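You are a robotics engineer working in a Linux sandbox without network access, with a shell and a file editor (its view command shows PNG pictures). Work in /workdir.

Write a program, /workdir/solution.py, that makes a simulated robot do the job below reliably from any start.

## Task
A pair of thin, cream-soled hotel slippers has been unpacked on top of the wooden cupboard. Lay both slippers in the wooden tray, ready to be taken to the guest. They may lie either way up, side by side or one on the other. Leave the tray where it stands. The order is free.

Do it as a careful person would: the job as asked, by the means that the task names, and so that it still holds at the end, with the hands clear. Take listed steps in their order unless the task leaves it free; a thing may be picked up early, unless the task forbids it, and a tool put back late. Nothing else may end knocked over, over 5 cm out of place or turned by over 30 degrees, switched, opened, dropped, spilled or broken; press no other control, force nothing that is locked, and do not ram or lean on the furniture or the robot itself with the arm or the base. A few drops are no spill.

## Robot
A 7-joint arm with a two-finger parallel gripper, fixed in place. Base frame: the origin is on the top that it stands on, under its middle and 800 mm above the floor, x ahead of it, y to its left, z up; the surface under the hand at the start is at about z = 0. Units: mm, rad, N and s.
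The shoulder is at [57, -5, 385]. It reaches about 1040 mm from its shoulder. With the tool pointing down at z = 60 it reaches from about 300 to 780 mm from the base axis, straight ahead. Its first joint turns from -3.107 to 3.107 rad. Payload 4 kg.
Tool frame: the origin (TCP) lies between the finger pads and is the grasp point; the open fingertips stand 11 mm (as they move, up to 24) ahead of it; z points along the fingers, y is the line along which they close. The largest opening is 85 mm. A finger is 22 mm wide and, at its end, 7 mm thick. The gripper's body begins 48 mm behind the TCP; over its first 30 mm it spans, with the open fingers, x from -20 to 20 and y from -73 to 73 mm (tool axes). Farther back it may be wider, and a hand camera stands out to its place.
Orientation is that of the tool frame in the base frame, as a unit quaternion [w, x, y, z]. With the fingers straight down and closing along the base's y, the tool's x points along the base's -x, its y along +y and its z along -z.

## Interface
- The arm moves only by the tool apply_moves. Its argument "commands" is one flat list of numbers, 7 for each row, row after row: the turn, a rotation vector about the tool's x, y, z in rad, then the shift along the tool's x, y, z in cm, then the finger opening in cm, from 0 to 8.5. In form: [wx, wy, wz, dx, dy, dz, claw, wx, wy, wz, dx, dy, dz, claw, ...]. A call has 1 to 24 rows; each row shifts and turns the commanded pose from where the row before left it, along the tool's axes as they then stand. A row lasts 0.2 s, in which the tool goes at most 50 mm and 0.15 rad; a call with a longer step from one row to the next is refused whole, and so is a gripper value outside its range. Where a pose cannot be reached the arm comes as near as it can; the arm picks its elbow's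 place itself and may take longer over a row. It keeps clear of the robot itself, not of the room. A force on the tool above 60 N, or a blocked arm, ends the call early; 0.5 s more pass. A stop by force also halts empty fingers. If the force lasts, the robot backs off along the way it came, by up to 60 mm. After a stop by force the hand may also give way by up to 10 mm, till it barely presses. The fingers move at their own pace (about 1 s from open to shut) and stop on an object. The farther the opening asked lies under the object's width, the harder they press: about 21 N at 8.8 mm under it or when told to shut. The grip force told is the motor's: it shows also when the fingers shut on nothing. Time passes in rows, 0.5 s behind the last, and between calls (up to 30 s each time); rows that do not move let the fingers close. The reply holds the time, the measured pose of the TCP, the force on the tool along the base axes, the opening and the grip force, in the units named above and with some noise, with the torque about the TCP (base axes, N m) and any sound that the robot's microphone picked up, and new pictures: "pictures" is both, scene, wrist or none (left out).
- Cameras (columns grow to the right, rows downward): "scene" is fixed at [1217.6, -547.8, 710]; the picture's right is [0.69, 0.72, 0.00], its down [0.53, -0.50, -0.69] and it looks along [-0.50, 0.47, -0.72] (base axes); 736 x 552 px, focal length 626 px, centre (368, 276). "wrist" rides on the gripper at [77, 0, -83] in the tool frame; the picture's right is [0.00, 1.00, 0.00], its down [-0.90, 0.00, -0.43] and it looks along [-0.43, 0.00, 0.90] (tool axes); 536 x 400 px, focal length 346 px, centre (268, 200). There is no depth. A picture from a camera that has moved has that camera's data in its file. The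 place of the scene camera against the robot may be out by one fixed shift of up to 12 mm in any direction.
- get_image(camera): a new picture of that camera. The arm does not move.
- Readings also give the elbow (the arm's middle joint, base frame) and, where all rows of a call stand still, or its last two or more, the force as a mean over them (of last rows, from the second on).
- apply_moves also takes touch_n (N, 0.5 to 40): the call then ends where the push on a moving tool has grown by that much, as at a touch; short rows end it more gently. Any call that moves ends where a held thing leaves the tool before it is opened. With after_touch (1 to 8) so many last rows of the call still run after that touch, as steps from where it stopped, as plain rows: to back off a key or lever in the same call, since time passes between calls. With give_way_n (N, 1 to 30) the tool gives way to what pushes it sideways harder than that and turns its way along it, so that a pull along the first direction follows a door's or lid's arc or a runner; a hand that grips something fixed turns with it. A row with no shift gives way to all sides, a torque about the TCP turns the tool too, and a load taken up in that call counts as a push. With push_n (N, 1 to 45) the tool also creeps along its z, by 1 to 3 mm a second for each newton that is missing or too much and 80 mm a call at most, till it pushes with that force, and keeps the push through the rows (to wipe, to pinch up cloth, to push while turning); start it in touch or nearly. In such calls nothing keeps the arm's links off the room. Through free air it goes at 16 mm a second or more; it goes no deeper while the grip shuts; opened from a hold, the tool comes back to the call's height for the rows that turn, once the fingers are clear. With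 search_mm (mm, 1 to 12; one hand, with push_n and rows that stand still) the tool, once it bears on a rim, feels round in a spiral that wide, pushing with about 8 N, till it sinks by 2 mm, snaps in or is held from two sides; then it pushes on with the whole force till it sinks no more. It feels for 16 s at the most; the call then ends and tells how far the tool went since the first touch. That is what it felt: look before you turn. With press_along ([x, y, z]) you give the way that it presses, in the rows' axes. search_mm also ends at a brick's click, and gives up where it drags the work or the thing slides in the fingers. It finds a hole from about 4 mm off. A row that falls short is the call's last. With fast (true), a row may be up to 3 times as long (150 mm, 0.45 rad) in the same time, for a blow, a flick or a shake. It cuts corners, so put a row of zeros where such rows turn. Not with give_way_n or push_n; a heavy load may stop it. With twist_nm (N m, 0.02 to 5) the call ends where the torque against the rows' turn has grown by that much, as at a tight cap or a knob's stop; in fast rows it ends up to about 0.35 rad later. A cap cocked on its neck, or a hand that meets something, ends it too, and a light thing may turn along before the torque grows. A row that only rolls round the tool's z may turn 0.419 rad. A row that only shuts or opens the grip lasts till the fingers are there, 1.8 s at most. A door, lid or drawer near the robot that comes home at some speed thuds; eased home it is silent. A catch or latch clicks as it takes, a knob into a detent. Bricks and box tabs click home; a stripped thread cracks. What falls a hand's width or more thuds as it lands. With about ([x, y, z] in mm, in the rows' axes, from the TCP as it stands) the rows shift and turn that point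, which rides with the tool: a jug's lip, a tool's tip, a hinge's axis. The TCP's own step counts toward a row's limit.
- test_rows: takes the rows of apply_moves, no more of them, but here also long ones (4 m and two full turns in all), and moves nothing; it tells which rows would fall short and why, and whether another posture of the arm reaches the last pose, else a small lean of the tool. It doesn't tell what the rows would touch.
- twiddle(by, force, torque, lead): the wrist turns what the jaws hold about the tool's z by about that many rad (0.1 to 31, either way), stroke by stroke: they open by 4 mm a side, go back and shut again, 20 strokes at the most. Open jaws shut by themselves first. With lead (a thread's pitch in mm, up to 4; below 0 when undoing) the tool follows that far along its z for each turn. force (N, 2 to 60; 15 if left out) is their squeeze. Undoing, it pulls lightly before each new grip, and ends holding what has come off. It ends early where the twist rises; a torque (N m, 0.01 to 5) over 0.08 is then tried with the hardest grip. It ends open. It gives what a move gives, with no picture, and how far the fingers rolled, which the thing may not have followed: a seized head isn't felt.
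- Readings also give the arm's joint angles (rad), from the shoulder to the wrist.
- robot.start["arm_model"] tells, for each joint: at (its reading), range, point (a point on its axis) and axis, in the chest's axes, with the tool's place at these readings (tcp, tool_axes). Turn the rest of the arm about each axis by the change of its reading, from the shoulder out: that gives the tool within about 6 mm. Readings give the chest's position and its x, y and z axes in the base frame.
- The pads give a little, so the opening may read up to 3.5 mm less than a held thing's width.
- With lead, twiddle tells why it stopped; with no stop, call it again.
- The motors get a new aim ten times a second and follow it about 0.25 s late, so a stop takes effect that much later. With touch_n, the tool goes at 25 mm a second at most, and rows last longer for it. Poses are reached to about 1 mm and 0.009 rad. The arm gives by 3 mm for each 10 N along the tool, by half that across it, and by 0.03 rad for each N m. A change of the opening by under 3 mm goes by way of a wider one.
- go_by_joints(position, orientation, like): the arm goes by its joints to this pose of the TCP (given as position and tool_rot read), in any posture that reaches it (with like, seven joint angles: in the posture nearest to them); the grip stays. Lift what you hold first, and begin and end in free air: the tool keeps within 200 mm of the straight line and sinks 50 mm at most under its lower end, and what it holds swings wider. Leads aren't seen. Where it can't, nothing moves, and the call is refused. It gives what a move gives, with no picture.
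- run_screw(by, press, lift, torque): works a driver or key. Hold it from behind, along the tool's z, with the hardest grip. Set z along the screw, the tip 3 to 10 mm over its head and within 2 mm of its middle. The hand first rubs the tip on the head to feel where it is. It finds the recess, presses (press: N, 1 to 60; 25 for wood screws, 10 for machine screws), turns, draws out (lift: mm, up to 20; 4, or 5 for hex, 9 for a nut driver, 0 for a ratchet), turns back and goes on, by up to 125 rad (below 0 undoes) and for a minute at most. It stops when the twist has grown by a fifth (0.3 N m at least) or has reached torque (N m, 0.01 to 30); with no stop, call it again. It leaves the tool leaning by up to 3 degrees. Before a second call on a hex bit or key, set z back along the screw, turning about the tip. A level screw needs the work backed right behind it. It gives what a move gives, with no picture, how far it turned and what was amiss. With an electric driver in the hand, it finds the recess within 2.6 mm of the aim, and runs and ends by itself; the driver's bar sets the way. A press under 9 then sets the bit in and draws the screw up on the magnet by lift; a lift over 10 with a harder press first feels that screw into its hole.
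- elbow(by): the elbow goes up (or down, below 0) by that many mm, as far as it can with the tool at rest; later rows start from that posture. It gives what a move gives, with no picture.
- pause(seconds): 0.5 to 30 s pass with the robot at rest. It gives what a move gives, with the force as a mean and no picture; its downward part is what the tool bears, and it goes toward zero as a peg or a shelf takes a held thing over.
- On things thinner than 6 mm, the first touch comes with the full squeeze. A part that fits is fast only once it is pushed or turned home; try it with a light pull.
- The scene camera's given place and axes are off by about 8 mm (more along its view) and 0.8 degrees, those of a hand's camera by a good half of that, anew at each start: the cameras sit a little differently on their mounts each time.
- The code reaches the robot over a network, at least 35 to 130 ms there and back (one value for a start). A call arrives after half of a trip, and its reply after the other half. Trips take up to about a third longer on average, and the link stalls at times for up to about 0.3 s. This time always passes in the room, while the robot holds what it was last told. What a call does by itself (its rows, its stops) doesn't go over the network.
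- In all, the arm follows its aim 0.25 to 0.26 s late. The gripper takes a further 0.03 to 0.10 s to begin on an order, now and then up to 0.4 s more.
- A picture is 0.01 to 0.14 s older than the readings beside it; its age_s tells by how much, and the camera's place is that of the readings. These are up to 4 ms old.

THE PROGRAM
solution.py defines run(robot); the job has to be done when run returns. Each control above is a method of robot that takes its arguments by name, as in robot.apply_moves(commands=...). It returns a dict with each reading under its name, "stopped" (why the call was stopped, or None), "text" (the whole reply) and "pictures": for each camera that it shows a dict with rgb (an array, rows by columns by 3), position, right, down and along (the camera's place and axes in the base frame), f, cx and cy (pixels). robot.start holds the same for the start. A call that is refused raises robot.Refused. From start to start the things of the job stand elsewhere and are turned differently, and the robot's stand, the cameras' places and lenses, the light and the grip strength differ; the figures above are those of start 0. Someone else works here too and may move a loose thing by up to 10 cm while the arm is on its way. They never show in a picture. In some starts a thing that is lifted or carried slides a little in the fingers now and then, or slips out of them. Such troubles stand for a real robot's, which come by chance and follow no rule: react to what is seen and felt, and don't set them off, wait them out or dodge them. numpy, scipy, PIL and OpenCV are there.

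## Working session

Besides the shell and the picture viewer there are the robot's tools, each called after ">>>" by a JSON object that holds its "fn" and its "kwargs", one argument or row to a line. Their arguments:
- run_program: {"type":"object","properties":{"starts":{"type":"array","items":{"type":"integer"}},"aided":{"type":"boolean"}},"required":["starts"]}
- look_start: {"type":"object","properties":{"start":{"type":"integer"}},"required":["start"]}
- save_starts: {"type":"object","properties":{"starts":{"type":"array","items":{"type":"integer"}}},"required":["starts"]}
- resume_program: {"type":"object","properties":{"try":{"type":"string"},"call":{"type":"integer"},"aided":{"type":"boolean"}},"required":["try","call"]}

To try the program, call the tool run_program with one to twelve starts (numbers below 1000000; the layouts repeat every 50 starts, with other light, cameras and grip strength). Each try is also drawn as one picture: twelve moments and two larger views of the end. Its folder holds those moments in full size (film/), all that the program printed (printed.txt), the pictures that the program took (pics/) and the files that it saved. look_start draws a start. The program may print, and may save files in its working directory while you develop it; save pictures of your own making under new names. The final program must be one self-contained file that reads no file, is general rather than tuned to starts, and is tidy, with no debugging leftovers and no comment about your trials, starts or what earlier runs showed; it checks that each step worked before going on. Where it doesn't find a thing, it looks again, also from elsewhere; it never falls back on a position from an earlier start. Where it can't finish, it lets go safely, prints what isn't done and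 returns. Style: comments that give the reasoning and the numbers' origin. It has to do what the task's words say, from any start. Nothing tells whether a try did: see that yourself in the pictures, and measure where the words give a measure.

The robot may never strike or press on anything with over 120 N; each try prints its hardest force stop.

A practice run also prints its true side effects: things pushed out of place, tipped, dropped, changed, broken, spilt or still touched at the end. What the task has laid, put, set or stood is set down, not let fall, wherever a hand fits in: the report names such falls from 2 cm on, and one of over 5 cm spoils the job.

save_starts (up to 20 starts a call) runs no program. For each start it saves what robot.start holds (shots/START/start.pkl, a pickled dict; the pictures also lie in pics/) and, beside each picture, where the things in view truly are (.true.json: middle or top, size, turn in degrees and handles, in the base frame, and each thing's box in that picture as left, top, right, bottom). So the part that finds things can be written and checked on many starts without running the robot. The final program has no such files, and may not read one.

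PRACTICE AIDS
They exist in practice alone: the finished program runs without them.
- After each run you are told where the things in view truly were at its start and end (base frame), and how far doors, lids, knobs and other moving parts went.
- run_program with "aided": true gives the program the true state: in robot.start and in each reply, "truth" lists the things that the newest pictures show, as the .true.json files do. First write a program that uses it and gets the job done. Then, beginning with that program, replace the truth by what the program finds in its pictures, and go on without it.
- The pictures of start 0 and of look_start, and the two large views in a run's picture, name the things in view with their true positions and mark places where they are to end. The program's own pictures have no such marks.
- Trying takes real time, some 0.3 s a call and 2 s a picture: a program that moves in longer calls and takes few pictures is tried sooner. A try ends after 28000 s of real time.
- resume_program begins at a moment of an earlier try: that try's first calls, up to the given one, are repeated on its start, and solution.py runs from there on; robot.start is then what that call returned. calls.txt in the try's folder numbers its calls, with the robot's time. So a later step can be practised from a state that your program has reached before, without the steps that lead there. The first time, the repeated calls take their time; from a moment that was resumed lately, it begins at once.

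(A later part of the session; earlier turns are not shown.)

View /workdir/ends_079.png

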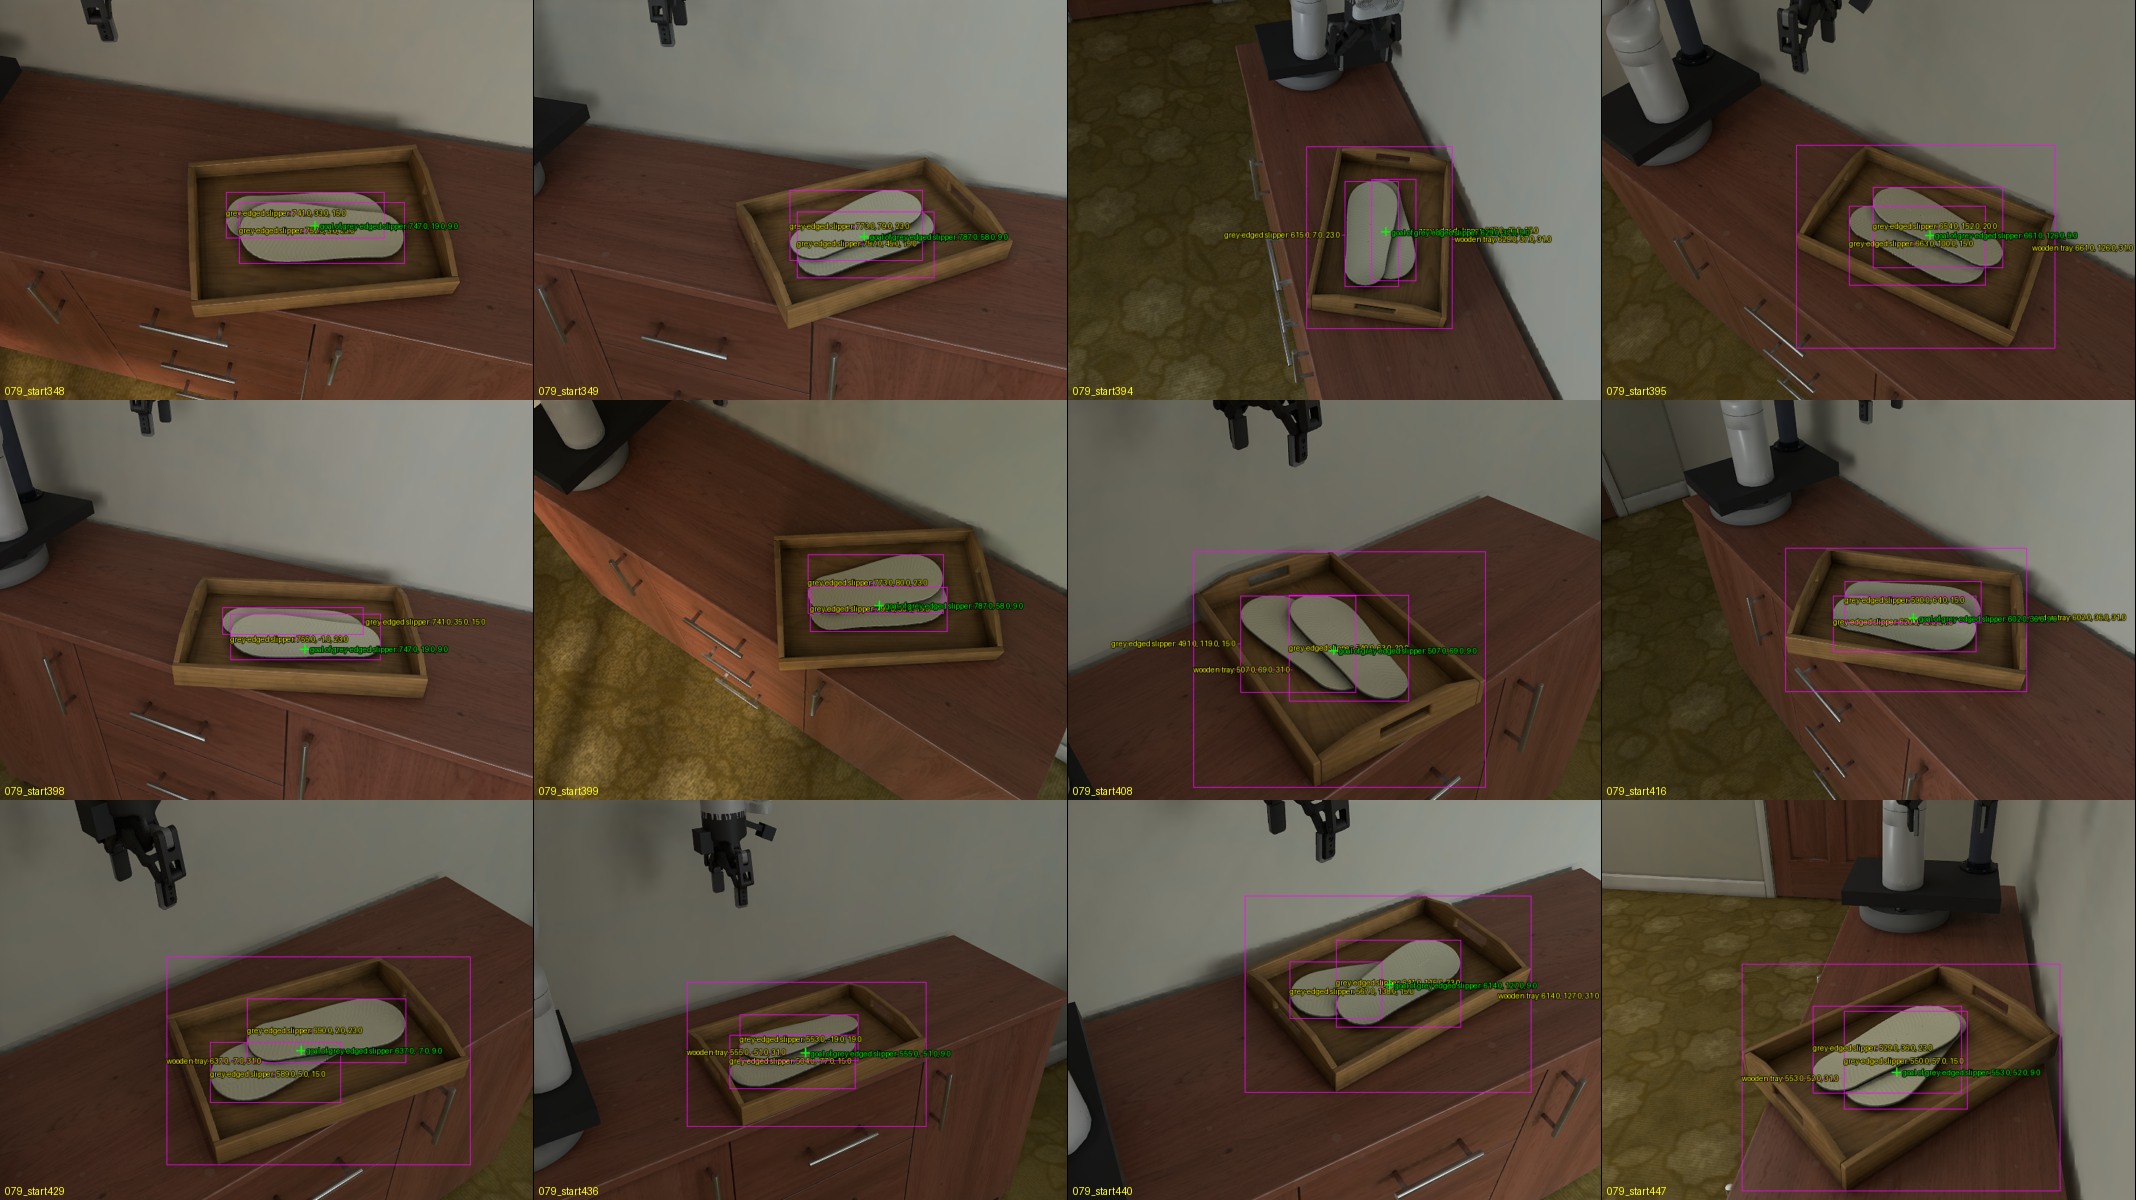

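View /workdir/ends_080.png

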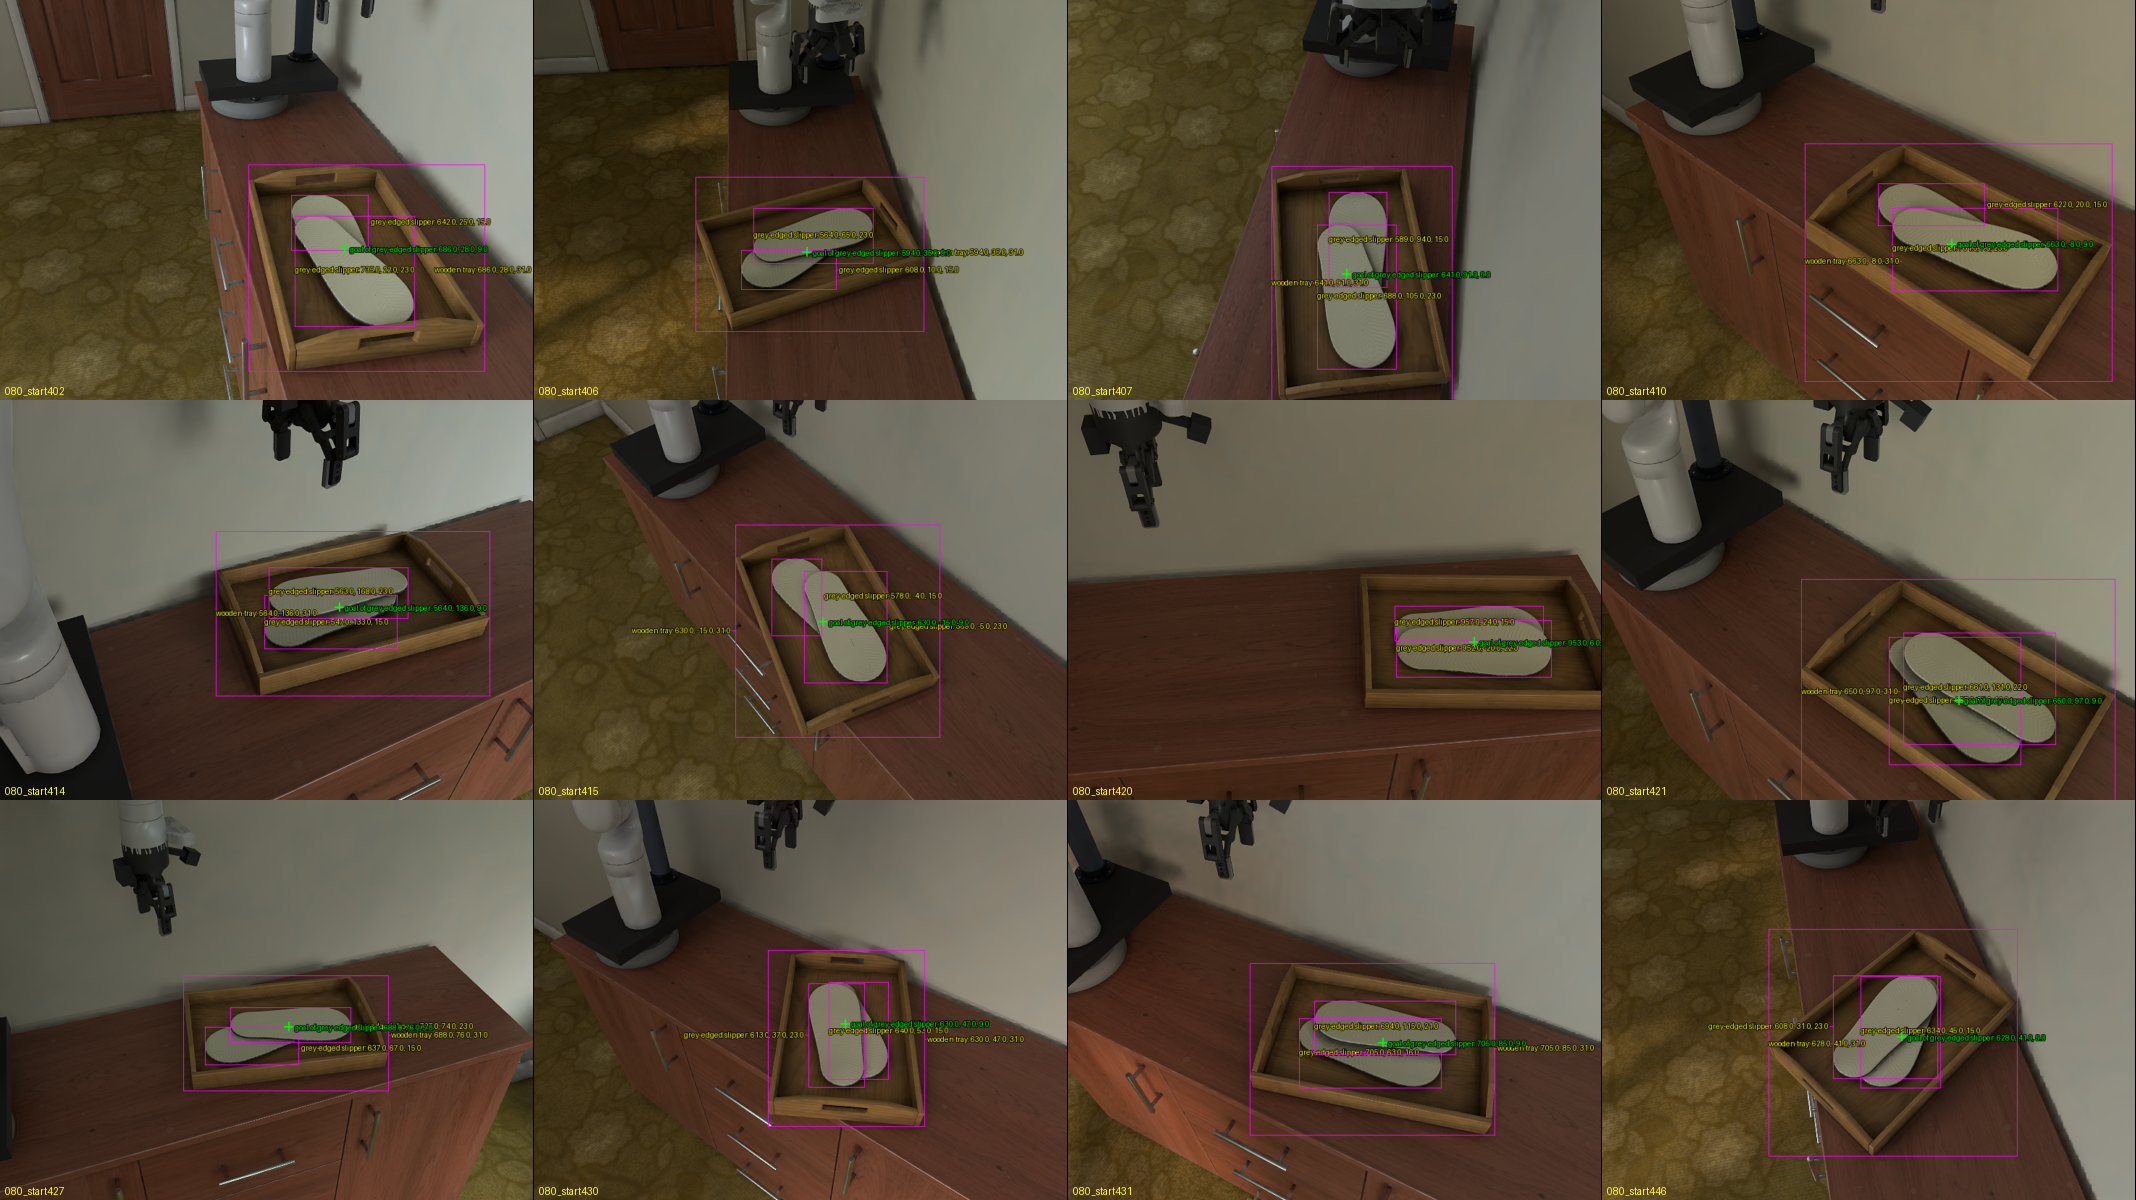

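```bash
cd /workdir && md5sum solution.py dev/solution_v078.py && python3 -c "import ast;ast.parse(open('solution.py').read());print('parses')" && grep -nE "open\(|pickle|truth|imwrite|imread|np\.save|np\.load" solution.py | head
```

```text
61dff8cc2764e0ec5d7e10f48ec9213a  solution.py
61dff8cc2764e0ec5d7e10f48ec9213a  dev/solution_v078.py
parses
```

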